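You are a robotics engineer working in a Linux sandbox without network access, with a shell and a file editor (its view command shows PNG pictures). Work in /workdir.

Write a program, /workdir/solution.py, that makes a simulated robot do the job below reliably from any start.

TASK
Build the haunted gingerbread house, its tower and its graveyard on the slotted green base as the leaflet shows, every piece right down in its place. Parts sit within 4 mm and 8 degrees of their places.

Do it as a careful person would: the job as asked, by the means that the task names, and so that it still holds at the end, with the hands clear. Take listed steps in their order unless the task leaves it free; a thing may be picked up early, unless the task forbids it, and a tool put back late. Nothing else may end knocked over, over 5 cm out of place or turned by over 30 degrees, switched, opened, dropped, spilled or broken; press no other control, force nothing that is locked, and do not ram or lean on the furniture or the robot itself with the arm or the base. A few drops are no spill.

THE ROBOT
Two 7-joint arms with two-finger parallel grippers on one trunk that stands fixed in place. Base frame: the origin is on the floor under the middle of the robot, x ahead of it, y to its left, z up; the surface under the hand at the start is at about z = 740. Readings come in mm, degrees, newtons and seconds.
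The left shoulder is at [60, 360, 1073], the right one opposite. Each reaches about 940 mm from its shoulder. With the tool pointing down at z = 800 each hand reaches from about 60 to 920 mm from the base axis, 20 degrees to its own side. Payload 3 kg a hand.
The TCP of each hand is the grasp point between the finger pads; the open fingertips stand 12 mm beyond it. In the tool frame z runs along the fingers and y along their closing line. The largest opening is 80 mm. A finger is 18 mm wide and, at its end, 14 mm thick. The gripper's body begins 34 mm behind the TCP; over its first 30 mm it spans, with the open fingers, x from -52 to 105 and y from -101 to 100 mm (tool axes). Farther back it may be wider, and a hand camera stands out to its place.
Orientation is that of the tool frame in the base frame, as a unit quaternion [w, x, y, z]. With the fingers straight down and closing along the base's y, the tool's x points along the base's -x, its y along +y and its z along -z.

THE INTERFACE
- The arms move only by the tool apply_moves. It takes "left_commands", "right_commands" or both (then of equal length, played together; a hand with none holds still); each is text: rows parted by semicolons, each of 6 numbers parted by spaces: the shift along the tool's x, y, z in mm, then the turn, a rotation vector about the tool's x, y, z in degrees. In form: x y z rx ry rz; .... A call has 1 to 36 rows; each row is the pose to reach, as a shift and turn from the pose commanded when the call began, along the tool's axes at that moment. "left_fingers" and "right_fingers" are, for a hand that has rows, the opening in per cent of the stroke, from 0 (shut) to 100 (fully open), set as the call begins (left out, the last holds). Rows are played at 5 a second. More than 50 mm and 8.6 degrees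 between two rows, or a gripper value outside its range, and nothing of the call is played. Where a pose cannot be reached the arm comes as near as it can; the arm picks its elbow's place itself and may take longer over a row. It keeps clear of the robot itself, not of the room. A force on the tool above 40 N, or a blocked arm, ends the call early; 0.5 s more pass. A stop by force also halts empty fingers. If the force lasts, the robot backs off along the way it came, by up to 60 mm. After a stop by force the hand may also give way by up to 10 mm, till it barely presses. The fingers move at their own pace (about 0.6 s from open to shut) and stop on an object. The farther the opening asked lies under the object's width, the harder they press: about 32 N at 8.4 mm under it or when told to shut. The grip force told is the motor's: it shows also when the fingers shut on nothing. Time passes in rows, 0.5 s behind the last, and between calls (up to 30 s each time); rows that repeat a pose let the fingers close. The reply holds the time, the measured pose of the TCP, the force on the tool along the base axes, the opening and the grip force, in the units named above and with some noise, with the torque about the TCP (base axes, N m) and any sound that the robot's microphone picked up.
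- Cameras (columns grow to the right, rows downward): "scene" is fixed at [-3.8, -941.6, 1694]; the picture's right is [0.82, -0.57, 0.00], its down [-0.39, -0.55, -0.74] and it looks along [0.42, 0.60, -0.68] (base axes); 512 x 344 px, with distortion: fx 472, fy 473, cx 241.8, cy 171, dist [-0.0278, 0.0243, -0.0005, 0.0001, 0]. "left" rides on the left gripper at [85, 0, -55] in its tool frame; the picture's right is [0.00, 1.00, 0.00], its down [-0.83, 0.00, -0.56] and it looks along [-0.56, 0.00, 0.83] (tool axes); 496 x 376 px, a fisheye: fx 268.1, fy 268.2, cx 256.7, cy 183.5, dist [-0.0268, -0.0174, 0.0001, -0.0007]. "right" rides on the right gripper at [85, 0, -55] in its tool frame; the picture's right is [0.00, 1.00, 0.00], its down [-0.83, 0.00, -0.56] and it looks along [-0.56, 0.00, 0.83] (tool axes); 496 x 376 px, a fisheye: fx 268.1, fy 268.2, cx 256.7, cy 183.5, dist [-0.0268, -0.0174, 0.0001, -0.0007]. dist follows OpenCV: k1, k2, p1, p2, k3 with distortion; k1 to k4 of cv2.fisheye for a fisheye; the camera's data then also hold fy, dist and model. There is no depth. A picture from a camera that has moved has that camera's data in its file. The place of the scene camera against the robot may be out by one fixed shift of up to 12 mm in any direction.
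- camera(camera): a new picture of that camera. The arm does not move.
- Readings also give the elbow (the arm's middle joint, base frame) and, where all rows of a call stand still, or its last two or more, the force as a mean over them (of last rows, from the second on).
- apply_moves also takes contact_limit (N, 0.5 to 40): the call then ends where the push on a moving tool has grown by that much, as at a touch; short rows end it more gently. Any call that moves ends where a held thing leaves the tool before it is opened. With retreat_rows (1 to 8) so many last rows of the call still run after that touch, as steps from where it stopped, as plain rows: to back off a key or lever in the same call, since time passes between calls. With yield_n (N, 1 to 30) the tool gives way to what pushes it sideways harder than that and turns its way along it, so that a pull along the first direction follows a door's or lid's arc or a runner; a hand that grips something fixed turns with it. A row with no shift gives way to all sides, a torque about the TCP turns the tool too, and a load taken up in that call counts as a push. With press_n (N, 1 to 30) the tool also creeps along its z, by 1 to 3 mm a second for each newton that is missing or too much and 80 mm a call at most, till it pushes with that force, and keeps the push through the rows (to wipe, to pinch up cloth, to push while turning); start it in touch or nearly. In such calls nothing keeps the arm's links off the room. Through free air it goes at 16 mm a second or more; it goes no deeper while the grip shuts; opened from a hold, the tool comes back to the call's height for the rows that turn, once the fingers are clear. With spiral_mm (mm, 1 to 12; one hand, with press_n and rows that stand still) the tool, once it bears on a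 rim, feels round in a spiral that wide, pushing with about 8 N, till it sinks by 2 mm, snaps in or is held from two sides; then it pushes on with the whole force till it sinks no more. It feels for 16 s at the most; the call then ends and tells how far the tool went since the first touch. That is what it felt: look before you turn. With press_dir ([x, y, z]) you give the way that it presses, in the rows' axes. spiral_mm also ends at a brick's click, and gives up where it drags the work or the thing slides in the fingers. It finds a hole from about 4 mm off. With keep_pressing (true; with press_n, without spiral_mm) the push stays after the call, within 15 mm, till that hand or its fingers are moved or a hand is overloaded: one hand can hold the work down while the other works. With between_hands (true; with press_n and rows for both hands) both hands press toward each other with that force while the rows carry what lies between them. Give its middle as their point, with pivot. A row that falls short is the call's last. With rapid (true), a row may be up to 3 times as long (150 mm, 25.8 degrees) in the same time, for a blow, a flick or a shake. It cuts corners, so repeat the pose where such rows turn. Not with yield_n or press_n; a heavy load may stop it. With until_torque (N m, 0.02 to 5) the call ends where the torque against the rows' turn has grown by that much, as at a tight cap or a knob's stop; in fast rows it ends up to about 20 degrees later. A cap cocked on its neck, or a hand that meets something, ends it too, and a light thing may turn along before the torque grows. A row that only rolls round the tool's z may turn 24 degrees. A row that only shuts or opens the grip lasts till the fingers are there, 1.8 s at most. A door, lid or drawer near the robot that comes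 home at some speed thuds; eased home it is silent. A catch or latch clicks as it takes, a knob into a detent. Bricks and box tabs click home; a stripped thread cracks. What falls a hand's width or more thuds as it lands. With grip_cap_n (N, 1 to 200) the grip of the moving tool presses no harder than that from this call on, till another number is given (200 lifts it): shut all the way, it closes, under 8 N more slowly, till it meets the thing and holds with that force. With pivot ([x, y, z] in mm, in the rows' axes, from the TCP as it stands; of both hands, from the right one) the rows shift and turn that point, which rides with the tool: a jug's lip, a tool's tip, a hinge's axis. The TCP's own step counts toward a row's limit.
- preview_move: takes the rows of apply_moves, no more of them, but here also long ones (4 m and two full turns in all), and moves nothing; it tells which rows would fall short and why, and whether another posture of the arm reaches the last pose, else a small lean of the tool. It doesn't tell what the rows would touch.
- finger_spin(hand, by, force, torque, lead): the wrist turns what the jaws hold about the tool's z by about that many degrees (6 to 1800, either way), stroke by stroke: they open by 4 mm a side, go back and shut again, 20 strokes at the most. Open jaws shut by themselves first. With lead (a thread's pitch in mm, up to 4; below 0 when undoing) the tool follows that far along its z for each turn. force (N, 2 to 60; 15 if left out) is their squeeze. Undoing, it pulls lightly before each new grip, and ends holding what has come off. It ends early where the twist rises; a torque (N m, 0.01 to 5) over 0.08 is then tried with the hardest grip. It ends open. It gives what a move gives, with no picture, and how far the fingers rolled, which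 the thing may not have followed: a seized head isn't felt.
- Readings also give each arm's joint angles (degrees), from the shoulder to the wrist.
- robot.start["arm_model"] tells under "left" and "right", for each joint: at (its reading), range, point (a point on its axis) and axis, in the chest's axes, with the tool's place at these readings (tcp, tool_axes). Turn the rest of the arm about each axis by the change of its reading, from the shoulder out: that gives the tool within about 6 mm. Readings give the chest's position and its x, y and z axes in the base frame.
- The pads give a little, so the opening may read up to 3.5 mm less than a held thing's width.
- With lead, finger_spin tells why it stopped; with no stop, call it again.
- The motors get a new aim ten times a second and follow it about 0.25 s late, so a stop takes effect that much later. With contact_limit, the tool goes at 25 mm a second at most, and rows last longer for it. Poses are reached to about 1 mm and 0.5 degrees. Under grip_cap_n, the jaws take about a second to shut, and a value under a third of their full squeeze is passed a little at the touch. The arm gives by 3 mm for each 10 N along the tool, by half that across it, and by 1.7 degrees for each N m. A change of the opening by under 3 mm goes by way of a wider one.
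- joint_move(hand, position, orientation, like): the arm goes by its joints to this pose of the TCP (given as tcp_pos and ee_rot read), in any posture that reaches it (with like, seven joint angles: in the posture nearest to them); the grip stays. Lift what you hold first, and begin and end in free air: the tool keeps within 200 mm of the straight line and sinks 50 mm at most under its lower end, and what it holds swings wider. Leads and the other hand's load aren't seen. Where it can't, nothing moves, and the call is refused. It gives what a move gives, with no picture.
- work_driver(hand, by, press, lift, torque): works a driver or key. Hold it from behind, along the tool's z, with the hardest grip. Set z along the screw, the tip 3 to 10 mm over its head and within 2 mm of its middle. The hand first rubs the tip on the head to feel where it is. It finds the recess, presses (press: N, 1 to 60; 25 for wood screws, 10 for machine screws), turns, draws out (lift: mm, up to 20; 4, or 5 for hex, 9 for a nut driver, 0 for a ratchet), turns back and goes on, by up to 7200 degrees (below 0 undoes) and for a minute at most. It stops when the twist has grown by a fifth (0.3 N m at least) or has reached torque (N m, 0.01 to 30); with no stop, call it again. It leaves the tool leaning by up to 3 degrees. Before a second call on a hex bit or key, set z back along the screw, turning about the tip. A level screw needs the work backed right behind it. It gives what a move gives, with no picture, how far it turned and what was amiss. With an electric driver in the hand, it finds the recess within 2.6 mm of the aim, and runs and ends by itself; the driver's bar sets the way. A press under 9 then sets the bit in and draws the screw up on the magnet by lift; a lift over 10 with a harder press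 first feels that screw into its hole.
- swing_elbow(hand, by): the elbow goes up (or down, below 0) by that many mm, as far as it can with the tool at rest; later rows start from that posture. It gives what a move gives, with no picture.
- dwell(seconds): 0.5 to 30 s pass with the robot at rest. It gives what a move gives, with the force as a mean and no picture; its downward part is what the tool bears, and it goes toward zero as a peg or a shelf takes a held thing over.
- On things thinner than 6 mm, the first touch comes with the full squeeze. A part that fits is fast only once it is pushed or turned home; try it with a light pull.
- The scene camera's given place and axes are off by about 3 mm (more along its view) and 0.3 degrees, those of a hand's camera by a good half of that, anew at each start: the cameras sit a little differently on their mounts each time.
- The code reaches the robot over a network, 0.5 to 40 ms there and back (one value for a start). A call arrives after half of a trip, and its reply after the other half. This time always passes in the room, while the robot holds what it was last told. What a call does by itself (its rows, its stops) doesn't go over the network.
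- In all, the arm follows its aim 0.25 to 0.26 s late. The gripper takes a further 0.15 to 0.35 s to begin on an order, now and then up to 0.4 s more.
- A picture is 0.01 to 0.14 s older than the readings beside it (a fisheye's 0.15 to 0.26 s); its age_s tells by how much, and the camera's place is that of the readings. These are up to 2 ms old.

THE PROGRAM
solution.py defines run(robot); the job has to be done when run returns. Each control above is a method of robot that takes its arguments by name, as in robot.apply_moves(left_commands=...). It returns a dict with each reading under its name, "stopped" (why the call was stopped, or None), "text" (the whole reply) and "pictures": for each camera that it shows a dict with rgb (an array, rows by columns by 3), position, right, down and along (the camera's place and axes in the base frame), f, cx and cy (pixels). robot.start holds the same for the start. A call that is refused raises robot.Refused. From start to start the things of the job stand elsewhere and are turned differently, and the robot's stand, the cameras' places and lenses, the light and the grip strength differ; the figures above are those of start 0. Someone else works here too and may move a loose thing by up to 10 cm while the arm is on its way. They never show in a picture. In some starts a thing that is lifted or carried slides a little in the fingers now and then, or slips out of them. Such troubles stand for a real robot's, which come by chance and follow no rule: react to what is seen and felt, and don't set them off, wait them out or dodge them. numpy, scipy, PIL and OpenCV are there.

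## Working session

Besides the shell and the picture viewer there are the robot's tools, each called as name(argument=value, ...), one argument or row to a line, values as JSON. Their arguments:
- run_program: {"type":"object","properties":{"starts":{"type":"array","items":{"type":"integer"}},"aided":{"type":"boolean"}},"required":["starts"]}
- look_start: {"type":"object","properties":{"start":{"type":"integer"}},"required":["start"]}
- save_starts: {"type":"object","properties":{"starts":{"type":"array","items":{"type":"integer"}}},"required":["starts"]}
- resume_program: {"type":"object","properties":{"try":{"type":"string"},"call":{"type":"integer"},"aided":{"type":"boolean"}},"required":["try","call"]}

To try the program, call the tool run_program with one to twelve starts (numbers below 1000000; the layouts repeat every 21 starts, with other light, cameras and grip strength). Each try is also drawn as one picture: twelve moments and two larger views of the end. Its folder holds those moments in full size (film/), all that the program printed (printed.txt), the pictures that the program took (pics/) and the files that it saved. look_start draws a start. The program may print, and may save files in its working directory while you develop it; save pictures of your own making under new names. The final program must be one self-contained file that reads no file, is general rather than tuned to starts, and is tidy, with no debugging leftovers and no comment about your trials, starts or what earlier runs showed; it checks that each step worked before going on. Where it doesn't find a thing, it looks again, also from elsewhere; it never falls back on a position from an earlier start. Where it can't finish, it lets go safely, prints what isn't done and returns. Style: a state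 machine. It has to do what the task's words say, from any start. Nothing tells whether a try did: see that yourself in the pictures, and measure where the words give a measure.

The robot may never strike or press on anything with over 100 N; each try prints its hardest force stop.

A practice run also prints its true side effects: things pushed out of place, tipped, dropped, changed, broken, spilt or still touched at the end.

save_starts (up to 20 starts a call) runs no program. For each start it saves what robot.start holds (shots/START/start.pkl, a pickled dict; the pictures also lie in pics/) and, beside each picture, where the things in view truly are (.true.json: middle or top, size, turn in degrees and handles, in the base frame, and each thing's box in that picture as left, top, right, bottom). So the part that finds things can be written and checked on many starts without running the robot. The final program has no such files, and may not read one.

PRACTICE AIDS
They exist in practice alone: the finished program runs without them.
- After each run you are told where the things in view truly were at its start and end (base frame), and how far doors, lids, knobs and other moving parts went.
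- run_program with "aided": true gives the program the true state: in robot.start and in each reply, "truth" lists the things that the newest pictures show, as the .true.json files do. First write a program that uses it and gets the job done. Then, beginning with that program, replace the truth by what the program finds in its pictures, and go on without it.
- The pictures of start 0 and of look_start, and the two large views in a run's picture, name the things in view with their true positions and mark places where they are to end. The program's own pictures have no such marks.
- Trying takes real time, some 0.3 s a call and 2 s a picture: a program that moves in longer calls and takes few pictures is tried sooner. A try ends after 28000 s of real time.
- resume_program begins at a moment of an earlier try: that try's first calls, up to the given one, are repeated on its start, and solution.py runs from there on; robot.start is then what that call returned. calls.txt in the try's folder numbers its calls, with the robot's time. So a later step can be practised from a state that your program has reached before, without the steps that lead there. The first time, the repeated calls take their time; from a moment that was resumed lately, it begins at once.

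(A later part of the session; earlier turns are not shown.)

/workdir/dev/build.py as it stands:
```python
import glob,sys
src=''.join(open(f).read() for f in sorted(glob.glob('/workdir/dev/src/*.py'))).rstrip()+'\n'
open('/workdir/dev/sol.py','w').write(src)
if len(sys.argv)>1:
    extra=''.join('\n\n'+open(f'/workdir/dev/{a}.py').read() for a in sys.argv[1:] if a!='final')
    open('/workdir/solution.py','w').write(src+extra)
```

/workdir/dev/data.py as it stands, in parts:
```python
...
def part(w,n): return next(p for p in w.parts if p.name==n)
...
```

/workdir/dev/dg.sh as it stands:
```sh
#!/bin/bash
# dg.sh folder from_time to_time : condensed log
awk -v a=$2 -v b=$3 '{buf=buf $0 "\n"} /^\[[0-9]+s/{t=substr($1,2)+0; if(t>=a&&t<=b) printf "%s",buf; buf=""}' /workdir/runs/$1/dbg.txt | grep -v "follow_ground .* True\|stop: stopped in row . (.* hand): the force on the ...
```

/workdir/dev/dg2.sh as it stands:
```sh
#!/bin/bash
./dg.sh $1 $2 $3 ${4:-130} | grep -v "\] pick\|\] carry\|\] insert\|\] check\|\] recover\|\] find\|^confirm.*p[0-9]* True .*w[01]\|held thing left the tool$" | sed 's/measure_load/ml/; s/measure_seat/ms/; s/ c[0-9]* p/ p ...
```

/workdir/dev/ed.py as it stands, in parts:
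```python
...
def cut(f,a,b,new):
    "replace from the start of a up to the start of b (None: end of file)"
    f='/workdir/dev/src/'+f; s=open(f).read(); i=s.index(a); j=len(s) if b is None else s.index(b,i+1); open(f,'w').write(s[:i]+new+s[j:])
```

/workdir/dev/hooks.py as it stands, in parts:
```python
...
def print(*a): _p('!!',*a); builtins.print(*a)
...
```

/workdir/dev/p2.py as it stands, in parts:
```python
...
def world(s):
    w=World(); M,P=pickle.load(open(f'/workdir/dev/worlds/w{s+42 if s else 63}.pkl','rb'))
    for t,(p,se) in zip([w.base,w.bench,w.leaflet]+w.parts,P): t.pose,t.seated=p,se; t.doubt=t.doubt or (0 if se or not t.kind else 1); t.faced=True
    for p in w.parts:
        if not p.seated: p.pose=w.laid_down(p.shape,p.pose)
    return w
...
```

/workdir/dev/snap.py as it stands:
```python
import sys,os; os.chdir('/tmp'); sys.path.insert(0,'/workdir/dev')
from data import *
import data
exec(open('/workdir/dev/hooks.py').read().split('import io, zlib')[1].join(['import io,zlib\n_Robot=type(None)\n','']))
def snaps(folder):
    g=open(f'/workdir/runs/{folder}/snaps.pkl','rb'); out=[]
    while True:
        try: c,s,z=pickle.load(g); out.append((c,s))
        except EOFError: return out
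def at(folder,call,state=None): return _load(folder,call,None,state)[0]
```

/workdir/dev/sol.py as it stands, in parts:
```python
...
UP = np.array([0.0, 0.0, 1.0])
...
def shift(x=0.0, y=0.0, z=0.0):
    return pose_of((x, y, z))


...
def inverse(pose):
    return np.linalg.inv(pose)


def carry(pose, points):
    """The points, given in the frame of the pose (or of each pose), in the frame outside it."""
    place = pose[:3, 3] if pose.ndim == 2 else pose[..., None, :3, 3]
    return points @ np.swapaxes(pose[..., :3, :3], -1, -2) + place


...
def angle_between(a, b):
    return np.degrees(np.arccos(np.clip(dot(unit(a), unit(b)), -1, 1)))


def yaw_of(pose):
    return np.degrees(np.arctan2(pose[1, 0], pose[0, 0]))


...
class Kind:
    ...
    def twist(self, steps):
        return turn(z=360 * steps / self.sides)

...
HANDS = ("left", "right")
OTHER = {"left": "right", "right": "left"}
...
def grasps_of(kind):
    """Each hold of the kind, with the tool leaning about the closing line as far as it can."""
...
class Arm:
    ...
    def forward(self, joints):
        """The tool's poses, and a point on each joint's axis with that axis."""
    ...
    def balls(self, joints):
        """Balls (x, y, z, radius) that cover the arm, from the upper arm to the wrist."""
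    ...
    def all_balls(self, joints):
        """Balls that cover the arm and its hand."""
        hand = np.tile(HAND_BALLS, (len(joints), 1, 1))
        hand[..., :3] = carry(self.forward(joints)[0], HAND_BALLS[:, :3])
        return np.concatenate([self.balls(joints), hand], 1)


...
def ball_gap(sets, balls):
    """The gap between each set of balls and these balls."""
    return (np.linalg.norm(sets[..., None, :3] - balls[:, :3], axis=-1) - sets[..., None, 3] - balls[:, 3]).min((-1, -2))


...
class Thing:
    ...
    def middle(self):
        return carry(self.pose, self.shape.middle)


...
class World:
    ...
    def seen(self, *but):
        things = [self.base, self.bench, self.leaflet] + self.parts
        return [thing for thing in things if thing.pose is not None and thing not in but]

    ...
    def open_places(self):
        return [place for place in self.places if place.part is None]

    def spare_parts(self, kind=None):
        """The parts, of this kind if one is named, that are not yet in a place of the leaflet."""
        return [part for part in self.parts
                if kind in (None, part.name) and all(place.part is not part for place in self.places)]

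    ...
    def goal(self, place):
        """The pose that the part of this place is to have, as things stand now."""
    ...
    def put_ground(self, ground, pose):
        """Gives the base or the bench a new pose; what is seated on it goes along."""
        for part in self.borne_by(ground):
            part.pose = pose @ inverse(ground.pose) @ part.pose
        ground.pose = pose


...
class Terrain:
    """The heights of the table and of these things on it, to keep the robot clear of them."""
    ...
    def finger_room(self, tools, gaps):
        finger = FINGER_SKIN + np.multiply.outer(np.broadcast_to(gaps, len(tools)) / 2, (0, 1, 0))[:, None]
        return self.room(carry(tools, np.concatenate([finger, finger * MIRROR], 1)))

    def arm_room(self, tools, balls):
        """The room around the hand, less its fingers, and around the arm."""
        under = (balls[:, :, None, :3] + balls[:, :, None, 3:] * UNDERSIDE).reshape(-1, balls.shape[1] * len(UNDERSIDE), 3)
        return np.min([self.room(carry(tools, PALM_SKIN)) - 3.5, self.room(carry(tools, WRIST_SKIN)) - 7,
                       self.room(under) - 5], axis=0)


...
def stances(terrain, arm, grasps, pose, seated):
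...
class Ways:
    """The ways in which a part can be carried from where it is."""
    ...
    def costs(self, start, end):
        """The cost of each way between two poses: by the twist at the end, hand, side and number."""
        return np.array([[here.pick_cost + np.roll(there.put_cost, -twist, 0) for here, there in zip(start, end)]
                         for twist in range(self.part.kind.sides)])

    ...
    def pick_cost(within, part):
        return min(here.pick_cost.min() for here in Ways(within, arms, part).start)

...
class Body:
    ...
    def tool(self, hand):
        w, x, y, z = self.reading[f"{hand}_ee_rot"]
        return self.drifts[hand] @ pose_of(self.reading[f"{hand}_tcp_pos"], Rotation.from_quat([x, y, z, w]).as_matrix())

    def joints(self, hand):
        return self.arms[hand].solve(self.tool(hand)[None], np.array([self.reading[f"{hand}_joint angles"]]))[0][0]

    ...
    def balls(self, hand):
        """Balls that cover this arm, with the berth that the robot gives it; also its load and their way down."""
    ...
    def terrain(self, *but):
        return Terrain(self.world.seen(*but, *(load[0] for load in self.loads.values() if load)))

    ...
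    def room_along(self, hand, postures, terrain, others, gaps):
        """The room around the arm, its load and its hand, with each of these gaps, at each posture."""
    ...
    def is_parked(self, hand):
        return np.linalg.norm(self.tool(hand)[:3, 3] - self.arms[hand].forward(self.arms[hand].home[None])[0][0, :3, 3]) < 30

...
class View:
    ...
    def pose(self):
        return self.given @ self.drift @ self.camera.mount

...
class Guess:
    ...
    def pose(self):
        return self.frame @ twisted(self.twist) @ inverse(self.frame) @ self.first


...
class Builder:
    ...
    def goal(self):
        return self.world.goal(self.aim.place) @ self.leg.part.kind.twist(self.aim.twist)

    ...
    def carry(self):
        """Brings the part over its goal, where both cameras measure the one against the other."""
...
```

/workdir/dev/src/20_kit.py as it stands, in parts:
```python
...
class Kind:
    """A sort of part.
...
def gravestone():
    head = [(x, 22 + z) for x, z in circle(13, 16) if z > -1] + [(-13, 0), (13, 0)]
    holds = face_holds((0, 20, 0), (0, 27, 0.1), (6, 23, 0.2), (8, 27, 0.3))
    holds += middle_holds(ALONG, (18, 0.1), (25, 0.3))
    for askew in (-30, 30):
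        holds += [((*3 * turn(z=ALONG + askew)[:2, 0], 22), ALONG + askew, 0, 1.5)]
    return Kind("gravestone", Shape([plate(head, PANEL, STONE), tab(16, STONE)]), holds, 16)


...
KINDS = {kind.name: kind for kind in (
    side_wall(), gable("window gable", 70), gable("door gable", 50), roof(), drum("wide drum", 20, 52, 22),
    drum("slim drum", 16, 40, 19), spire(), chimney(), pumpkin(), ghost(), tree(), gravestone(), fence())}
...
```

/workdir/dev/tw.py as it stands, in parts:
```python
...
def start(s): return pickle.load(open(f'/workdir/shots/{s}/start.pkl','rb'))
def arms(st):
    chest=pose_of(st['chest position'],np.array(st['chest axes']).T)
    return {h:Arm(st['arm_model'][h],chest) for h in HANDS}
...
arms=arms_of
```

View /workdir/dev/a.png

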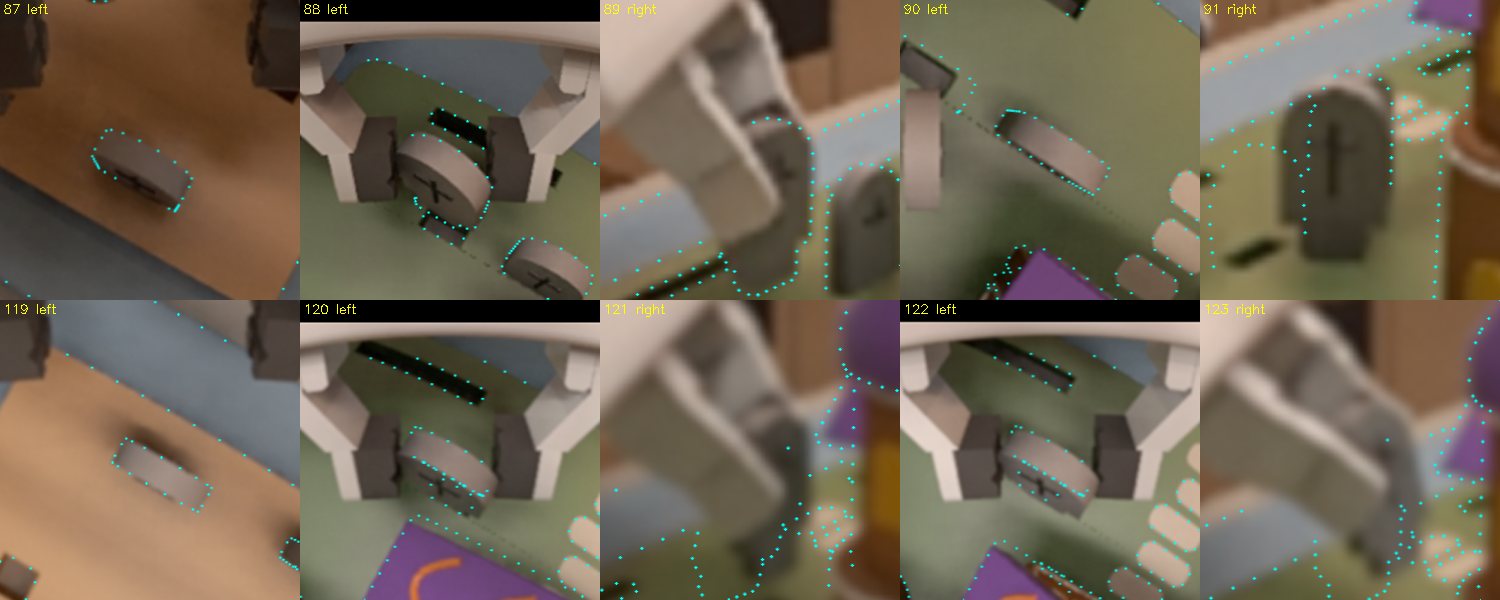

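```bash
cd /workdir/dev; grep -n -B6 -A3 "passed its limit" ../runs/020_start100/dbg.txt | cut -c1-170 | head -24; echo; ./dg2.sh 020_start100 1400 2100 | grep -v "^ms.*True" | cut -c1-120 | head -40; echo ---95; ./dg.sh 020_start95 590 640 | cut -c1-130 | head -14; echo ---104; grep -B4 -A1 "^!!" ../runs/020_start104/dbg.txt | grep -v "follow_g\|force on the tool ch" | cut -c1-130 | head -30
```

```text
83-    measure_seat side wall p38 True [-0.1, -0.0, 0.0, 0.3, 0.2, -0.2] e0.73 n1005 w0.96 
84-[337s c165 p38 cpu0.4] check
85-[337s c165 p38 cpu0.8] plan side wall left cost 3.9 w61 lean 10 -> base side wall step 2
86-    confirm side wall p39 True [-0.0, 1.1, -0.5, -0.1, -0.1, -0.2] e0.78 n758 w0.93 
87-[355s c173 p39 cpu0.6] pick
88-[363s c176 p39 cpu0.0] draw
89:      stop: stopped in row 3 (right hand): the force on the tool passed its limit  F [-0.1, 1.7, -0.4]  []
90-[365s c177 p39 cpu0.2] survey
91:!! survey: the left arm was stopped on its way: stopped in row 3 (right hand): the force on the tool passed its limit at 40 N (the readings are from after the stop); t
92-[366s c178 p39 cpu0.0] recover
93-    find_ground base p48 True [-0.1, 0.2, -0.0, 0.0, -0.0, -0.1] e0.87 n11161 w1.13 
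94-    find_ground bench p48 True [0.5, 0.2, 0.0, 0.0, -0.0, -0.1] e0.86 n5361 w1.16 

ml ghost p151 True [0.4,0.3,0.6,0.9,0.5,-0.3] e0.58 n198  faced 3.7
release [-0.5,0.6,0.8,0,0,0.1] F [0.3,0,-0.3] gap 24.5 lean 15
[1420s p151] plan ghost right cost 14.0 w27 lean 19 -> bench spire step 0
ml ghost p154 True [-0.3,-0.1,-0.6,-4.9,-3.1,0.1] e0.70 n250  faced 3.9
ml ghost p156 True [0.4,0,-0.1,0.2,0.2,-0.1] e0.63 n196  faced 3.9
release [-0.9,0.2,0.1,0,0.3,0.1] F [0.6,-0.2,-0.5] gap 24.9 lean 15
[1490s p156] plan ghost right cost 14.9 w27 lean 20 -> bench spire step 0
[1498s p157] plan ghost right cost 14.9 w27 lean 20 -> bench spire step 0
ml ghost p160 True [-0.5,-0.1,-1,-5,-2,0.3] e0.68 n266  faced 3.6
ml ghost p162 True [0.3,0.2,0.1,0.9,-0.1,-0.1] e0.57 n190  faced 3.6
release [0.5,1.2,0.3,0.2,-0.1,0.3] F [-1.3,-0.6,0.2] gap 24.7 lean 15
[1566s p162] plan ghost right cost 15.5 w27 lean 19 -> bench spire step 0
ml ghost p165 True [-0.3,-0.4,-2.5,-7.4,-1.8,0.1] e0.69 n250  faced 3.8
ml ghost p167 True [0.1,-0.6,-0.1,0.4,0.2,0] e0.63 n198  faced 3.8
release [-0.7,0.5,0.2,0,-0.1,0.4] F [0.5,-1.2,-0.7] gap 24.8 lean 13
[1635s p167] plan ghost right cost 17.1 w27 lean 20 -> bench spire step 0
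ml ghost p170 True [-0.7,1,0.5,-3.4,-1.3,0.2] e0.72 n259  faced 3.9
ml ghost p172 True [0.4,-0.6,0.2,-0.8,0.2,-0.2] e0.64 n204  faced 3.9
release [1,0.9,-1.2,-0.1,-0.1,-0.1] F [-0.3,0,-0.3] gap 25.7 lean 16
[1706s p172] plan ghost right cost 17.4 w27 lean 20 -> bench spire step 0
ml ghost p175 True [-1,0.7,0.9,-3.2,-1.1,0.2] e0.75 n250  faced 4.0
ml ghost p177 True [0.6,-0.1,0.3,0.6,-0.1,-0.1] e0.63 n192  faced 4.0
release [-1.1,0.6,0.2,0,-0.1,-0.2] F [-0.6,-0.9,0.1] gap 25.1 lean 18
[1780s p177] plan ghost right cost 19.5 w27 lean 21 -> bench spire step 0
stop: row 29 (right hand): the held thing left the tool; the comm F [0.3,0.6,0.3]  []
!! carry: the right arm was stopped on its way: row 29 (right hand): the held thing left the tool; the commanded pose is
search ghost p180 True ([654.5,-318.9,768.8],98,False) e0.57 n190 w0.82 faced 0.5
search ghost p181 True ([654.9,-319.4,768.9],98,False) e0.54 n330 w0.84 faced 0.6
[1864s p182] plan ghost right cost 22.2 w27 lean 26 -> bench spire step 0
[1877s p183] plan ghost right cost 20.7 w27 lean 24 -> bench spire step 0
ml ghost p186 True [-0.8,-0.1,-1.5,-2.1,-0.2,0.2] e0.72 n240  faced 4.0
stop: None F [3,2.9,5.6] spiral [[-1.5,-1.6,0.1]]
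!! insert: the ghost stopped 5 mm short
ml ghost p188 True [-0.3,1.6,-3.6,0.4,-0.9,0.1] e0.67 n243  faced 4.0
release [0.9,0.2,1.1,0.1,-0.1,0.2] F [-0.3,0.7,0.3] gap 24.0 lean 77
[1949s p190] plan ghost right cost 0.9 w25 lean 15 -> base ghost step 7
ml ghost p193 True [-0.5,0.3,0.9,0.1,0.6,-0] e0.65 n270  faced 1.3
release [0.8,0,0.9,0.5,0.2,0] F [0.5,0,-0.4] gap 23.5 lean 15
[2004s p193] finish
---95
stop: row 1 (right hand): it sank and bears again,or is held fro F [0.0,0.5,2.0] spiral [[-1.0,1.5,-7.3]]
release [1.7,1.5,1.2,-0.1,0,-1.2] F [0.0,0.5,2.0] gap 27.7 lean 56
[593s c320 p67] insert
measure_seat pumpkin p69 True [-1.8,-1.6,-1.2,0.1,0,1.2] e0.80 n226 w1.06 faced 1.3
[594s c323 p69] check
[594s c323 p69] plan ghost left cost 4.9 w25 lean 0 -> bench slim drum step 0
confirm ghost p70 True [0.8,0.3,0.4,0.1,0,0.0] e0.85 n208 w1.00 faced 1.4
[612s c331 p70] pick
[613s c332 p70] carry
!! carry: no free way for the right arm
[617s c333 p70] recover
[617s c333 p70] carry
!! carry: no free way for the right arm
[621s c334 p70] recover
---104
[658s c350 p76 cpu2.2] carry
      stop: stopped in row 1 (right hand): it sank and bears again, or is held fro F [-0.6, 0.0, -0.4] spiral [[-1.2, -3.6, 0.2]]
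[672s c358 p76 cpu0.0] insert
!! insert: the ghost stopped 6 mm short
[673s c359 p76 cpu0.0] recover
--
[675s c362 p77 cpu0.9] carry
      stop: None F [-2.5, 7.3, 6.5] spiral [[0.8, -2.0, -0.1]]
[700s c370 p77 cpu0.1] insert
!! insert: the ghost stopped 5 mm short
[702s c371 p77 cpu0.0] recover
--
    release [0.3, 0.1, -0.2, 0.4, 0.3, -0.1] F [0.1, -0.2, 0.3] gap 25.2 lean 28
[864s c479 p99 cpu0.0] insert
!! looking: no free way for the left arm
    measure_seat gravestone p101 True [0.1, -0.3, 0.2, -0.2, -0.2, 0.1] e0.67 n165 w0.58 
[865s c482 p101 cpu1.8] check
[865s c482 p101 cpu1.4] plan gravestone right cost 4.3 w26 lean 10 -> base gravestone step 8
[865s c482 p101 cpu0.4] pick
!! pick: no free way for the left arm
[870s c483 p101 cpu0.0] recover
--
[992s c539 p116 cpu1.3] carry
    measure_load gravestone p118 False [-0.0, -0.0, 0.0, -0.0, -0.0, 0.0] e0.39 n248  
[1017s c546 p118 cpu1.0] carry
!! carry: the gravestone does not show in the fingers
[1018s c547 p118 cpu0.0] recover
--
    measure_seat chimney p141 True [-0.9, -0.1, 0.8, -0.1, -0.1, -0.0] e0.52 n413 w0.79 
[1227s c658 p141 cpu4.3] inspect
```

```bash
cd /workdir/dev; export OMP_NUM_THREADS=1; sed -n 178,182p ../runs/020_start100/calls.txt | cut -c1-330; cat > t.py <<'E'
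from snap import *
b=at('020_start100',176); B=b.body
for h in HANDS: print(h,B.tool(h)[:3,3].round(),B.joints(h).round(),B.is_parked(h),B.reading[h+'_joint angles'],B.reading[h+'_elbow'])
print(ball_gap(B.arms['left'].all_balls(B.joints('left')[None]),B.balls('right')))
b=at('020_start100',177); B=b.body
for h in HANDS: print(h,B.tool(h)[:3,3].round(),B.joints(h).round(),B.is_parked(h),B.reading[h+'_joint angles'],B.reading[h+'_elbow'])
print(ball_gap(B.arms['left'].all_balls(B.joints('left')[None]),B.balls('right')))
for f,c,h in (('020_start95',332,'right'),('020_start104',482,'left')):
    b=at(f,c); B=b.body; print(f)
    for k in HANDS: print(k,B.tool(k)[:3,3].round(),B.joints(k).round(),B.is_parked(k),B.reading[k+'_joint angles'])
    J=B.joints(h)[None]; a=B.arms[h]; T=B.terrain(); t=a.forward(J)[0]
    print('rooms',T.arm_room(t,a.balls(J)),ball_gap(a.all_balls(J),B.balls(OTHER[h])),ball_gap(a.all_balls(J)[:,-11:],a.trunk),T.finger_room(t,80))
    print('home',B.room_along(h,a.home[None],T,B.balls(OTHER[h]),[80]),ball_gap(a.all_balls(a.home[None]),B.balls(OTHER[h])))
E
python t.py; ./dg2.sh 020_start100 1150 1400 | grep -v "^ms.*True\|^release" | cut -c1-120 | head -24
```

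```text
178 365.6 s dwell
179 370.5 s apply_moves
180 376.5 s apply_moves
181 378.8 s apply_moves
182 379.8 s dwell
left [699.  89. 831.] [  37.   41.  -15.   99.   12.   33. -177.] False [37.1, 41.4, -14.9, 98.9, 11.7, 33.4, -177.3] [286.1, 215.6, 1257.5]
right [687. -32. 939.] [  0.  33.  25. 104.  57.  36. -47.] False [0.4, 32.8, 24.6, 103.5, 57.2, 36.4, -46.3] [291.6, -325.7, 1298.4]
[-37.36204053]
ml ghost p130 True [0.3,0,-0.3,0.5,0.3,-0.2] e0.60 n218  faced 3.4
[1176s p130] plan ghost right cost 12.5 w27 lean 18 -> bench spire step 0
ml ghost p133 True [-0.8,1,-2,-5.1,-1.3,0.3] e0.73 n248  faced 3.7
ml ghost p135 True [0.1,-0.3,0,1,-0.1,0] e0.60 n214  faced 3.7
ml ghost p137 True [0.2,-0.2,0.2,-1.5,-0.9,0] e0.71 n257  faced 3.7
ml ghost p139 True [0.3,0.8,-2.3,0.9,-0.5,-0.2] e0.67 n221  faced 3.7
ml ghost p141 True [-0.7,-0.6,1.7,-0.9,0.4,0.4] e0.74 n261  faced 3.7
ml ghost p143 True [0.5,0.4,-2.1,0.2,-0.6,-0.3] e0.68 n222  faced 3.7
ml ghost p145 True [-0.3,-0.3,2,0.1,0.6,0] e0.74 n257  faced 3.7
ml ghost p147 True [0.2,0.5,-2.8,-0.6,-0.7,-0.1] e0.65 n221  faced 3.7
ml ghost p149 True [0.1,-0.7,2.2,-0.9,-0.2,0] e0.70 n258  faced 3.7Traceback (most recent call last):
  File "/workdir/dev/t.py", line 5, in <module>
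    b=at('020_start100',177); B=b.body
  File "/workdir/dev/snap.py", line 10, in at
    def at(folder,call,state=None): return _load(folder,call,None,state)[0]
                                           ~~~~~^^^^^^^^^^^^^^^^^^^^^^^^
  File "<string>", line 23, in _load
EOFError: Ran out of input
```

```bash
cd /workdir/dev; export OMP_NUM_THREADS=1; cat > t.py <<'E'
from snap import *
b=at('020_start100',178); B=b.body
for h in HANDS: print(h,B.tool(h)[:3,3].round(),B.joints(h).round(),B.is_parked(h),B.reading[h+'_joint angles'],B.reading[h+'_elbow'])
print(ball_gap(B.arms['left'].all_balls(B.joints('left')[None]),B.balls('right')))
b=at('020_start100',173); B=b.body
for h in HANDS: print(h,B.tool(h)[:3,3].round(),B.joints(h).round(),B.is_parked(h))
print(ball_gap(B.arms['left'].all_balls(B.joints('left')[None]),B.balls('right')))
for f,c,h in (('020_start95',332,'right'),('020_start104',482,'left')):
    b=at(f,c); B=b.body; print(f)
    for k in HANDS: print(k,B.tool(k)[:3,3].round(),B.joints(k).round(),B.is_parked(k),B.reading[k+'_joint angles'])
    J=B.joints(h)[None]; a=B.arms[h]; T=B.terrain(); t=a.forward(J)[0]
    print('rooms',T.arm_room(t,a.balls(J)),ball_gap(a.all_balls(J),B.balls(OTHER[h])),ball_gap(a.all_balls(J)[:,-11:],a.trunk),T.finger_room(t,80))
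    print('home',B.room_along(h,a.home[None],T,B.balls(OTHER[h]),[80]),ball_gap(a.all_balls(a.home[None]),B.balls(OTHER[h])))
E
python t.py; ./dg2.sh 020_start100 1000 1176 | grep -v "^ms.*True" | cut -c1-120 | head -24
```

```text
left [688.  93. 832.] [  37.   40.  -15.  102.   11.   33. -176.] False [37.3, 39.8, -14.9, 101.2, 11.4, 33.7, -176.1] [285.1, 219.1, 1263.6]
right [685. -32. 939.] [ -0.  33.  25. 104.  58.  36. -48.] False [0.0, 32.7, 25.0, 103.9, 57.7, 36.6, -47.3] [296.7, -322.4, 1301.4]
[-34.25956133]
left [800. 142. 803.] [  33.   58.  -22.   75.   23.   41. -173.] False
right [687. -32. 928.] [  1.  34.  24. 103.  56.  35. -45.] False
[29.94083615]
020_start95
left [724.  48. 828.] [  26.   50.   -1.   79.    0.   51. -175.] False [25.6, 49.8, -0.6, 79.5, 0.3, 50.7, -175.0]
right [503. 136. 808.] [ 85.  48. -32. 104. -59.  37. -49.] False [85.2, 48.4, -32.0, 104.1, -59.0, 37.3, -49.3]
rooms [13.] [-1.70884941] [424.90594217] [20.]
home [15.] [432.71381849]
020_start104
left [676. -78. 832.] [  43.   47.   -9.   92.  -29.   22. -117.] False [43.5, 47.4, -9.0, 91.2, -29.1, 22.0, -116.8]
right [ 564. -234.  928.] [  55.    5.  -40.  141.   77.   22. -105.] False [55.0, 5.4, -39.7, 141.3, 77.9, 22.3, -105.1]
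rooms [13.] [13.29788131] [535.14726236] [20.]
home [15.] [419.23906283]
ml pumpkin p115 True [-0.2,1.3,0.6,1,0.7,-0] e0.81 n213  faced 1.4
ml pumpkin p117 True [0.5,0.2,-0.1,0.1,-0.2,-0] e0.78 n175  faced 1.3
release [-1,0.8,0.6,-0.1,0.1,0.2] F [0.3,0.4,0.9] gap 27.2 lean 46
[1030s p119] plan ghost right cost 11.4 w27 lean 23 -> bench spire step 0
ml ghost p122 True [-0.9,0.5,1.5,-2.1,-1,0.1] e0.74 n233  faced 2.0
ml ghost p124 True [0.3,-0.3,-0.2,-1.3,0.3,-0.1] e0.59 n211  faced 2.0
release [-0.2,0.2,1.3,-0.3,0,-0] F [-0.1,-0.3,1.2] gap 24.5 lean 16
[1102s p124] plan ghost right cost 11.9 w27 lean 19 -> bench spire step 0
[1109s p125] plan ghost right cost 11.0 w27 lean 18 -> bench spire step 0
ml ghost p128 True [-0.8,1,-2.2,-6.4,-1.8,0.3] e0.73 n253  faced 3.4
ml ghost p130 True [0.3,0,-0.3,0.5,0.3,-0.2] e0.60 n218  faced 3.4
release [-1.2,0.7,0.3,0.4,-0.2,-0] F [0.2,-0.7,0.2] gap 24.7 lean 12
[1176s p130] plan ghost right cost 12.5 w27 lean 18 -> bench spire step 0
```

```bash
cd /workdir/dev; export OMP_NUM_THREADS=1; cat > t.py <<'E'
from snap import *
f='020_start100'; S=snaps(f); n=0
for c,s in S:
    if s in('PICK','INSERT'):
        b=at(f,c,s); l=b.leg
        if l.part.name!='ghost': continue
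        w=b.world; n+=1
        if n>7: break
        T=l.part.pose@l.grasp
        if s=='PICK':
            G=w.goal(l.place)@l.part.kind.twist(l.twist)
            print(c,'ghost at',l.part.pose[:3,3].round(),'yaw',round(yaw_of(l.part.pose)),'tool z',T[:3,2].round(2),'-> yaw',round(yaw_of(G)),'tw',l.twist,'tool z',(G@l.grasp)[:3,2].round(2),'final yaw',round(yaw_of(w.goal(w.open_places()[0]))))
            if n==3:
                W=Ways(w,b.body.arms,l.part); end=W.at(w.goal(w.open_places()[0]))
                for h,e,st in zip(HANDS,end,W.start):
                    print(h,'put',np.isfinite(e.put_cost).sum(),e.put_cost.min(1).round(0).tolist()); print('  pick',st.pick_cost.min(1).round(0).tolist())
                print(W.costs(W.start,end).min((1,2,3)).round(0).tolist())
        else: print('   aim twist',b.aim.twist,'yaw',round(yaw_of(b.goal())))
E
python t.py
```

```text
564 ghost at [ 598. -357.  755.] yaw 179 tool z [ 0.14  0.37 -0.92] -> yaw -30 tw 4 tool z [ 0.    0.97 -0.26] final yaw -13
   aim twist 23 yaw 176
595 ghost at [ 600. -359.  754.] yaw 176 tool z [-0.09  0.31 -0.95] -> yaw -30 tw 4 tool z [ 0.    0.97 -0.26] final yaw -13
left put 62 [2.0, 1.0, 1.0, 2.0, inf, inf, inf, inf, inf, inf, inf, 8.0, 6.0, 4.0, 1.0, 1.0, 3.0, 3.0, inf, inf, inf, inf, inf, 8.0]
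  pick [inf, inf, inf, inf, inf, inf, inf, inf, inf, inf, inf, inf, inf, inf, inf, inf, inf, inf, inf, inf, inf, inf, inf, inf]
right put 75 [1.0, 0.0, 1.0, 2.0, 7.0, 3.0, inf, inf, inf, inf, 5.0, 1.0, 1.0, 2.0, 4.0, 6.0, 8.0, inf, inf, inf, inf, inf, inf, 3.0]
  pick [inf, inf, inf, inf, inf, inf, inf, inf, 1.0, 2.0, inf, inf, inf, inf, inf, inf, inf, inf, inf, inf, 1.0, 2.0, inf, inf]
[inf, inf, inf, inf, inf, inf, inf, inf, inf, inf, inf, inf, inf, 8.0, 6.0, 5.0, 6.0, inf, inf, inf, inf, inf, inf, inf]
598 ghost at [ 595. -358.  754.] yaw 179 tool z [-0.09  0.3  -0.95] -> yaw -15 tw 5 tool z [ 0.    0.97 -0.26] final yaw -13
   aim twist 0 yaw 178
630 ghost at [ 596. -358.  753.] yaw 179 tool z [-0.09  0.29 -0.95] -> yaw -15 tw 5 tool z [ 0.    0.97 -0.26] final yaw -13
   aim twist 0 yaw 180
```

```bash
cd /workdir/dev; export OMP_NUM_THREADS=1; cat top.py | head -30; cat > nw.py <<'E'
from snap import *
def cases(fs):
    for f in fs:
        S=snaps(f); seen=set()
        for (c,s),(c2,s2) in zip(S,S[1:]):
            if s=='PLAN' and s2 in('SURVEY','FINISH') and c2==c:
                b=at(f,c,s); w=b.world
                if not w.open_places(): continue
                for p in w.spare_parts(w.open_places()[0].kind):
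                    if p.pose is None or p.seated: continue
                    k=(p.name,tuple((p.middle[:2]/15).round()))
                    if k not in seen: seen.add(k); yield f,c,b,p
if __name__=='__main__':
  for f,c,b,p in cases(sys.argv[1:]):
    w=b.world; W=Ways(w,b.body.arms,p); end=W.at(w.goal(w.open_places()[0]))
    print(f,c,p.name,'bench',carry(inverse(w.bench.pose),p.middle).round(),'tilt',round(angle_between(p.pose[:3,2],UP)),'face',round(angle_between(p.pose[:3,1],UP)),'pick',[(np.isfinite(s.pick_cost).sum().item(),s.pick_cost.min().round(1).item()) for s in W.start],'put',[e.put_cost.min().round(1).item() for e in end],flush=True)
E
python nw.py 020_start88 020_start94 020_start95 019_start85 019_start86 019_start89 019_start91
```

```text
from p2 import *
def top(w,k=0.42,t=''):
    im=np.full((int(620*k),int(1000*k),3),255,np.uint8); o=w.bench.pose[:2,3]
    def px(p): return np.column_stack([(o[1]-p[:,1]+500)*k,(o[0]-p[:,0]+340)*k]).round().astype(np.int32)
    for th in sorted(w.seen(),key=lambda t:(t.kind is not None,t is not w.bench,t.middle[2])):
        for so in th.shape.solids:
            c=carry(th.pose,so.corners)
            cv2.fillConvexPoly(im,cv2.convexHull(px(c)),tuple(int(x) for x in (COL[so.colour] if so.colour not in(BLUE,GREEN) else (200,220,255) if so.colour==BLUE else (120,210,120))))
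    for pl in w.open_places():
        g=w.goal(pl); cv2.polylines(im,[cv2.convexHull(px(carry(g,KINDS[pl.kind].shape.corners)))],True,(0,0,0),1)
    for y in (360,0,-360): cv2.circle(im,(int((o[1]-y+500)*k),im.shape[0]-4),4,(255,0,0),-1)
    cv2.putText(im,t,(3,13),0,.45,(200,0,0),1); return im
if __name__=='__main__':
    ims=[]
    for s in range(21):
        w=world(s); ims.append(top(w,0.36,f'{s}: {w.bench.pose[:2,3].round()} b{yaw_of(w.base.pose):.0f}'))
    grid(ims,4)
020_start88 670 pumpkin bench [242. -69.  16.] tilt 144 face 54 pick [(0, inf), (19, 0.4)] put [2.4, 1.7]
020_start94 563 gravestone bench [58.  4. 10.] tilt 98 face 10 pick [(0, inf), (0, inf)] put [2.8, 3.8]
020_start94 563 gravestone bench [-100.  351.  -21.] tilt 90 face 1 pick [(0, inf), (0, inf)] put [2.8, 3.8]
020_start95 636 gravestone bench [ 45. -59.  12.] tilt 83 face 16 pick [(0, inf), (0, inf)] put [1.5, 2.6]
020_start95 786 gravestone bench [ 251. -152.   -4.] tilt 82 face 15 pick [(0, inf), (0, inf)] put [1.8, 2.8]
020_start95 786 gravestone bench [154. 231. -20.] tilt 88 face 2 pick [(0, inf), (0, inf)] put [1.8, 2.8]
020_start95 866 gravestone bench [174. 229.  -2.] tilt 0 face 90 pick [(0, inf), (0, inf)] put [1.5, 2.8]
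019_start85 164 gravestone bench [116. -21.  10.] tilt 91 face 15 pick [(0, inf), (0, inf)] put [0.0, 0.0]
019_start85 420 tree bench [-186.   53.   20.] tilt 63 face 89 pick [(0, inf), (0, inf)] put [0.0, 0.0]
019_start86 371 door gable bench [-213.   36.    4.] tilt 90 face 0 pick [(0, inf), (0, inf)] put [0.0, 0.0]
019_start86 403 door gable bench [-213.   37.    4.] tilt 90 face 0 pick [(0, inf), (0, inf)] put [0.0, 0.0]
019_start89 203 gravestone bench [155. -38.   2.] tilt 99 face 90 pick [(0, inf), (0, inf)] put [0.0, 0.0]
019_start91 323 gravestone bench [-166.  276.   -2.] tilt 159 face 73 pick [(0, inf), (0, inf)] put [0.0, 0.0]
019_start91 357 gravestone bench [-167.  280.   -1.] tilt 159 face 72 pick [(0, inf), (0, inf)] put [0.0, 0.0]
019_start91 596 door gable bench [-29.   8.   8.] tilt 89 face 1 pick [(0, inf), (0, inf)] put [0.0, 0.0]
019_start91 628 door gable bench [-30.   7.   8.] tilt 89 face 1 pick [(0, inf), (0, inf)] put [0.0, 0.0]
```

```bash
cd /workdir/dev; export OMP_NUM_THREADS=1; cat ed.py; python - <<'E'
from ed import *
cut('20_kit','    for askew in (-30, 30):','    return Kind("gravestone"','')
E
python build.py; sed -n '/^def gravestone/,/^def tree/p' src/20_kit.py; cat > t.py <<'E'
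from p2 import *
from itertools import permutations
done=set()
for s in range(21):
    w=world(s); A=arms(start(s)); rel=inverse(w.bench.pose)@w.base.pose
    lf=(inverse(w.bench.pose)@w.leaflet.pose)
    print(s,'bench',w.bench.pose[:2,3].round(),'base',rel[:2,3].round(),round(yaw_of(rel)),'leaflet',lf[:2,3].round(),round(yaw_of(lf)),end=' ')
    if abs(yaw_of(rel))>45: w.put_ground(w.base,w.bench.pose@shift(0,-20,3.5))
    k=tuple((w.base.pose[:2,3]/10).round())
    if k in done: print(); continue
    done.add(k)
    for p in w.parts: p.pose=None
    for pl,p in list(zip(w.places,w.parts))[:12]: pl.part=p; p.pose=w.goal(pl); p.seated=True
    G=grasps_of(KINDS['gravestone']); C={}
    def cost(i,have):
        if (i,have) not in C:
            for j in range(3): w.parts[12+j].pose=w.goal(w.places[12+j]) if j in have else None
            T=Terrain(w.seen()); C[i,have]=min(stances(T,a,G,w.goal(w.places[12+i]),True).put_cost.min() for a in A.values())
        return C[i,have]
    for o in permutations(range(3)):
        print(''.join(map(str,o)),'/'.join('%.1f'%cost(i,frozenset(o[:n])) for n,i in enumerate(o)),end='  ')
    print()
E
python t.py
```

```text
def sub(f,a,b,n=1):
    f='/workdir/dev/src/'+f; s=open(f).read(); assert s.count(a)>=1,(f,a); assert n==0 or s.count(a)==n,(f,a,s.count(a)); open(f,'w').write(s.replace(a,b))
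def cut(f,a,b,new):
    "replace from the start of a up to the start of b (None: end of file)"
    f='/workdir/dev/src/'+f; s=open(f).read(); i=s.index(a); j=len(s) if b is None else s.index(b,i+1); open(f,'w').write(s[:i]+new+s[j:])
def gravestone():
    head = [(x, 22 + z) for x, z in circle(13, 16) if z > -1] + [(-13, 0), (13, 0)]
    holds = face_holds((0, 20, 0), (0, 27, 0.1), (6, 23, 0.2), (8, 27, 0.3))
    holds += middle_holds(ALONG, (18, 0.1), (25, 0.3))
    for askew in (-30, 30):
        holds += [((*3 * turn(z=ALONG + askew)[:2, 0], 22), ALONG + askew, 0, 1.5)]
    return Kind("gravestone", Shape([plate(head, PANEL, STONE), tab(16, STONE)]), holds, 16)


def tree():
0 bench [631. -92.] base [ 0. -0.] 0 leaflet [ 39. 261.] -14 012 0.6/2.7/0.3  021 0.6/0.2/inf  102 0.2/inf/0.3  120 0.2/0.3/inf  201 0.2/0.6/inf  210 0.2/2.4/inf  
1 bench [581.  58.] base [ 1. -0.] 0 leaflet [-66. 252.] -6 012 1.5/2.8/0.2  021 1.5/0.2/inf  102 0.9/inf/0.2  120 0.9/0.2/inf  201 0.2/2.2/inf  210 0.2/2.2/inf  
2 bench [629. -42.] base [-1.  1.] 0 leaflet [-98. 244.] 12 012 1.1/2.7/0.3  021 1.1/0.2/inf  102 0.2/inf/0.3  120 0.2/0.3/inf  201 0.2/1.1/inf  210 0.2/2.3/inf  
3 bench [781. -91.] base [-45.  19.] 93 leaflet [-87. 255.] 1 012 0.5/3.4/0.3  021 0.5/0.3/inf  102 0.4/inf/0.3  120 0.4/0.3/inf  201 0.3/0.5/inf  210 0.3/2.2/inf  
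4 bench [731. -42.] base [ 0. -1.] 0 leaflet [-52. 267.] -9 012 0.6/2.7/0.3  021 0.6/0.2/inf  102 0.2/inf/0.3  120 0.2/0.3/inf  201 0.2/0.6/inf  210 0.2/2.4/inf  
5 bench [632.  58.] base [-1. -2.] 1 leaflet [ 61. 236.] 9 012 1.4/2.8/0.2  021 1.4/0.2/inf  102 0.6/inf/0.2  120 0.6/0.2/inf  201 0.2/1.8/inf  210 0.2/1.8/inf  
6 bench [630. 108.] base [1. 0.] 0 leaflet [-58. 241.] -2 012 1.1/3.3/0.2  021 1.1/0.2/inf  102 0.4/inf/0.2  120 0.4/0.2/inf  201 0.2/1.1/inf  210 0.2/1.8/inf  
7 bench [630.  58.] base [ 0. -0.] 0 leaflet [-38. 266.] -2 
8 bench [682.   8.] base [ 1. -1.] 0 leaflet [-70. 246.] 2 012 1.4/2.7/0.3  021 1.4/0.2/inf  102 0.2/inf/0.3  120 0.2/0.3/inf  201 0.2/1.4/inf  210 0.2/2.3/inf  
9 bench [731. -42.] base [-1. -1.] 0 leaflet [-150.  241.] -14 
10 bench [579.  57.] base [-1.  0.] 0 leaflet [138. 261.] 20 
11 bench [581.  59.] base [ 1. -0.] 0 leaflet [-41. 225.] -4 
12 bench [629.   8.] base [ 1. 28.] 168 leaflet [ 29. 223.] 6 012 1.4/2.8/0.2  021 1.4/0.2/inf  102 0.4/inf/0.2  120 0.4/0.2/inf  201 0.2/2.0/inf  210 0.2/2.3/inf  
13 bench [679. -94.] base [-35. -38.] -83 leaflet [-46. 263.] 11 012 0.6/3.5/0.3  021 0.6/0.2/inf  102 0.2/inf/0.3  120 0.2/0.3/inf  201 0.2/0.6/inf  210 0.2/1.8/inf  
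14 bench [629.  56.] base [-0. -0.] 0 leaflet [-124.  244.] -2 
15 bench [680. -91.] base [-0.  0.] 0 leaflet [-60. 252.] -2 012 0.5/2.7/0.3  021 0.5/0.2/inf  102 0.2/inf/0.3  120 0.2/0.3/inf  201 0.2/0.5/inf  210 0.2/2.4/inf  
16 bench [731.  59.] base [-52.  55.] 91 leaflet [ 49. 228.] -3 012 1.1/2.8/0.3  021 1.1/0.2/inf  102 0.2/inf/0.3  120 0.2/0.3/inf  201 0.2/1.1/inf  210 0.2/2.4/inf  
17 bench [630.  57.] base [-1. -0.] 0 leaflet [ 80. 250.] -2 
18 bench [680. -92.] base [11. 41.] -2 leaflet [-140.  231.] -3 012 0.5/3.6/0.3  021 0.5/0.3/inf  102 0.2/inf/0.3  120 0.2/0.3/inf  201 0.3/0.5/inf  210 0.3/2.4/inf  
19 bench [729. -42.] base [ -9. -20.] 74 leaflet [115. 248.] -2 012 0.7/2.7/0.3  021 0.7/0.2/inf  102 0.2/inf/0.3  120 0.2/0.3/inf  201 0.2/0.7/inf  210 0.2/2.4/inf  
20 bench [730. -43.] base [-2.  0.] 0 leaflet [-134.  246.] -15 Traceback (most recent call last):
  File "<stdin>", line 2, in <module>
  File "/workdir/dev/ed.py", line 5, in cut
    f='/workdir/dev/src/'+f; s=open(f).read(); i=s.index(a); j=len(s) if b is None else s.index(b,i+1); open(f,'w').write(s[:i]+new+s[j:])
                               ~~~~^^^
FileNotFoundError: [Errno 2] No such file or directory: '/workdir/dev/src/20_kit'
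```

```bash
cd /workdir/dev; export OMP_NUM_THREADS=1; python - <<'E'
from ed import *
cut('20_kit.py','    for askew in (-30, 30):','    return Kind("gravestone"','')
E
python build.py; cat > t.py <<'E'
from p2 import *
done=set()
for s in range(21):
    w=world(s); A=arms(start(s)); rel=inverse(w.bench.pose)@w.base.pose
    if s in (3,16,19): w.put_ground(w.base,w.bench.pose@shift(0,-20,3.5))
    k=tuple((w.base.pose[:2,3]/10).round())
    if k in done: continue
    done.add(k); print(s,w.base.pose[:2,3].round(),end=' ')
    for p in w.parts: p.pose=None
    for pl,p in list(zip(w.places,w.parts))[:12]: pl.part=p; p.pose=w.goal(pl); p.seated=True
    G=grasps_of(KINDS['gravestone'])
    for i,have in ((0,()),(1,(0,)),(1,()),(0,(1,)),(1,(2,))):
        for j in range(3): w.parts[12+j].pose=w.goal(w.places[12+j]) if j in have else None
        T=Terrain(w.seen()); o=[]
        for h,a in A.items():
            st=stances(T,a,G,w.goal(w.places[12+i]),True); c=st.put_cost; sd,n=np.unravel_index(c.argmin(),c.shape); t=st.tools[sd,n]
            o.append((c.min(),f"{h[0]}{c.min():.1f} w{G.widths[n]:.0f} lean{angle_between(t[:3,2],-UP):.0f} z{G.tools[sd,n][2,3]:.0f} o{st.put_opening[sd,n]:.0f}"))
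        print(i,have,min(o)[1] if min(o)[0]<99 else 'inf',end=' | ')
    print()
E
python t.py
```

```text
0 [631. -92.] 0 () l0.6 w26 lean30 z28 o36 | 1 (0,) r3.6 w7 lean60 z29 o17 | 1 () l0.2 w26 lean20 z22 o36 | 0 (1,) inf | 1 (2,) inf | 
1 [580.  57.] 0 () r2.2 w26 lean30 z28 o36 | 1 (0,) l3.5 w7 lean60 z29 o17 | 1 () l0.9 w26 lean20 z22 o36 | 0 (1,) inf | 1 (2,) inf | 
2 [629. -41.] 0 () l1.1 w26 lean30 z28 o36 | 1 (0,) r3.7 w7 lean60 z29 o17 | 1 () l0.2 w26 lean20 z22 o36 | 0 (1,) inf | 1 (2,) inf | 
3 [761. -91.] 0 () l0.5 w26 lean30 z28 o36 | 1 (0,) r3.4 w7 lean60 z29 o17 | 1 () l0.4 w26 lean30 z21 o36 | 0 (1,) inf | 1 (2,) inf | 
4 [731. -42.] 0 () l0.6 w26 lean30 z28 o36 | 1 (0,) r3.6 w7 lean60 z29 o17 | 1 () l0.2 w26 lean20 z22 o36 | 0 (1,) inf | 1 (2,) inf | 
5 [630.  59.] 0 () r1.8 w26 lean30 z28 o36 | 1 (0,) r3.5 w7 lean60 z29 o17 | 1 () l0.6 w26 lean20 z22 o36 | 0 (1,) inf | 1 (2,) inf | 
6 [630. 107.] 0 () r1.1 w26 lean30 z28 o36 | 1 (0,) l3.3 w7 lean60 z29 o17 | 1 () r0.4 w26 lean20 z22 o36 | 0 (1,) inf | 1 (2,) inf | 
8 [681.   7.] 0 () l1.4 w26 lean30 z28 o36 | 1 (0,) r3.6 w7 lean60 z29 o17 | 1 () l0.2 w26 lean20 z22 o36 | 0 (1,) inf | 1 (2,) inf | 
12 [657.   6.] 0 () l3.3 w26 lean20 z29 o36 | 1 (0,) l3.5 w7 lean60 z29 o17 | 1 () l0.4 w26 lean20 z22 o36 | 0 (1,) inf | 1 (2,) inf | 
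13 [640. -59.] 0 () r0.5 w26 lean30 z28 o36 | 1 (0,) l3.9 w7 lean60 z29 o17 | 1 () l0.4 w26 lean20 z22 o36 | 0 (1,) inf | 1 (2,) inf | 
15 [680. -91.] 0 () l0.5 w26 lean30 z28 o36 | 1 (0,) r3.4 w7 lean60 z29 o17 | 1 () l0.2 w26 lean20 z22 o36 | 0 (1,) inf | 1 (2,) inf | 
16 [711.  59.] 0 () r1.1 w26 lean30 z28 o36 | 1 (0,) r3.4 w7 lean60 z29 o17 | 1 () l0.2 w26 lean20 z22 o36 | 0 (1,) inf | 1 (2,) inf | 
18 [ 721. -103.] 0 () l0.5 w26 lean30 z28 o36 | 1 (0,) r3.6 w7 lean60 z29 o17 | 1 () l0.2 w26 lean20 z22 o36 | 0 (1,) inf | 1 (2,) inf | 
19 [709. -42.] 0 () l0.7 w26 lean30 z28 o36 | 1 (0,) r3.4 w7 lean60 z29 o17 | 1 () l0.2 w26 lean20 z22 o36 | 0 (1,) inf | 1 (2,) inf | 
```

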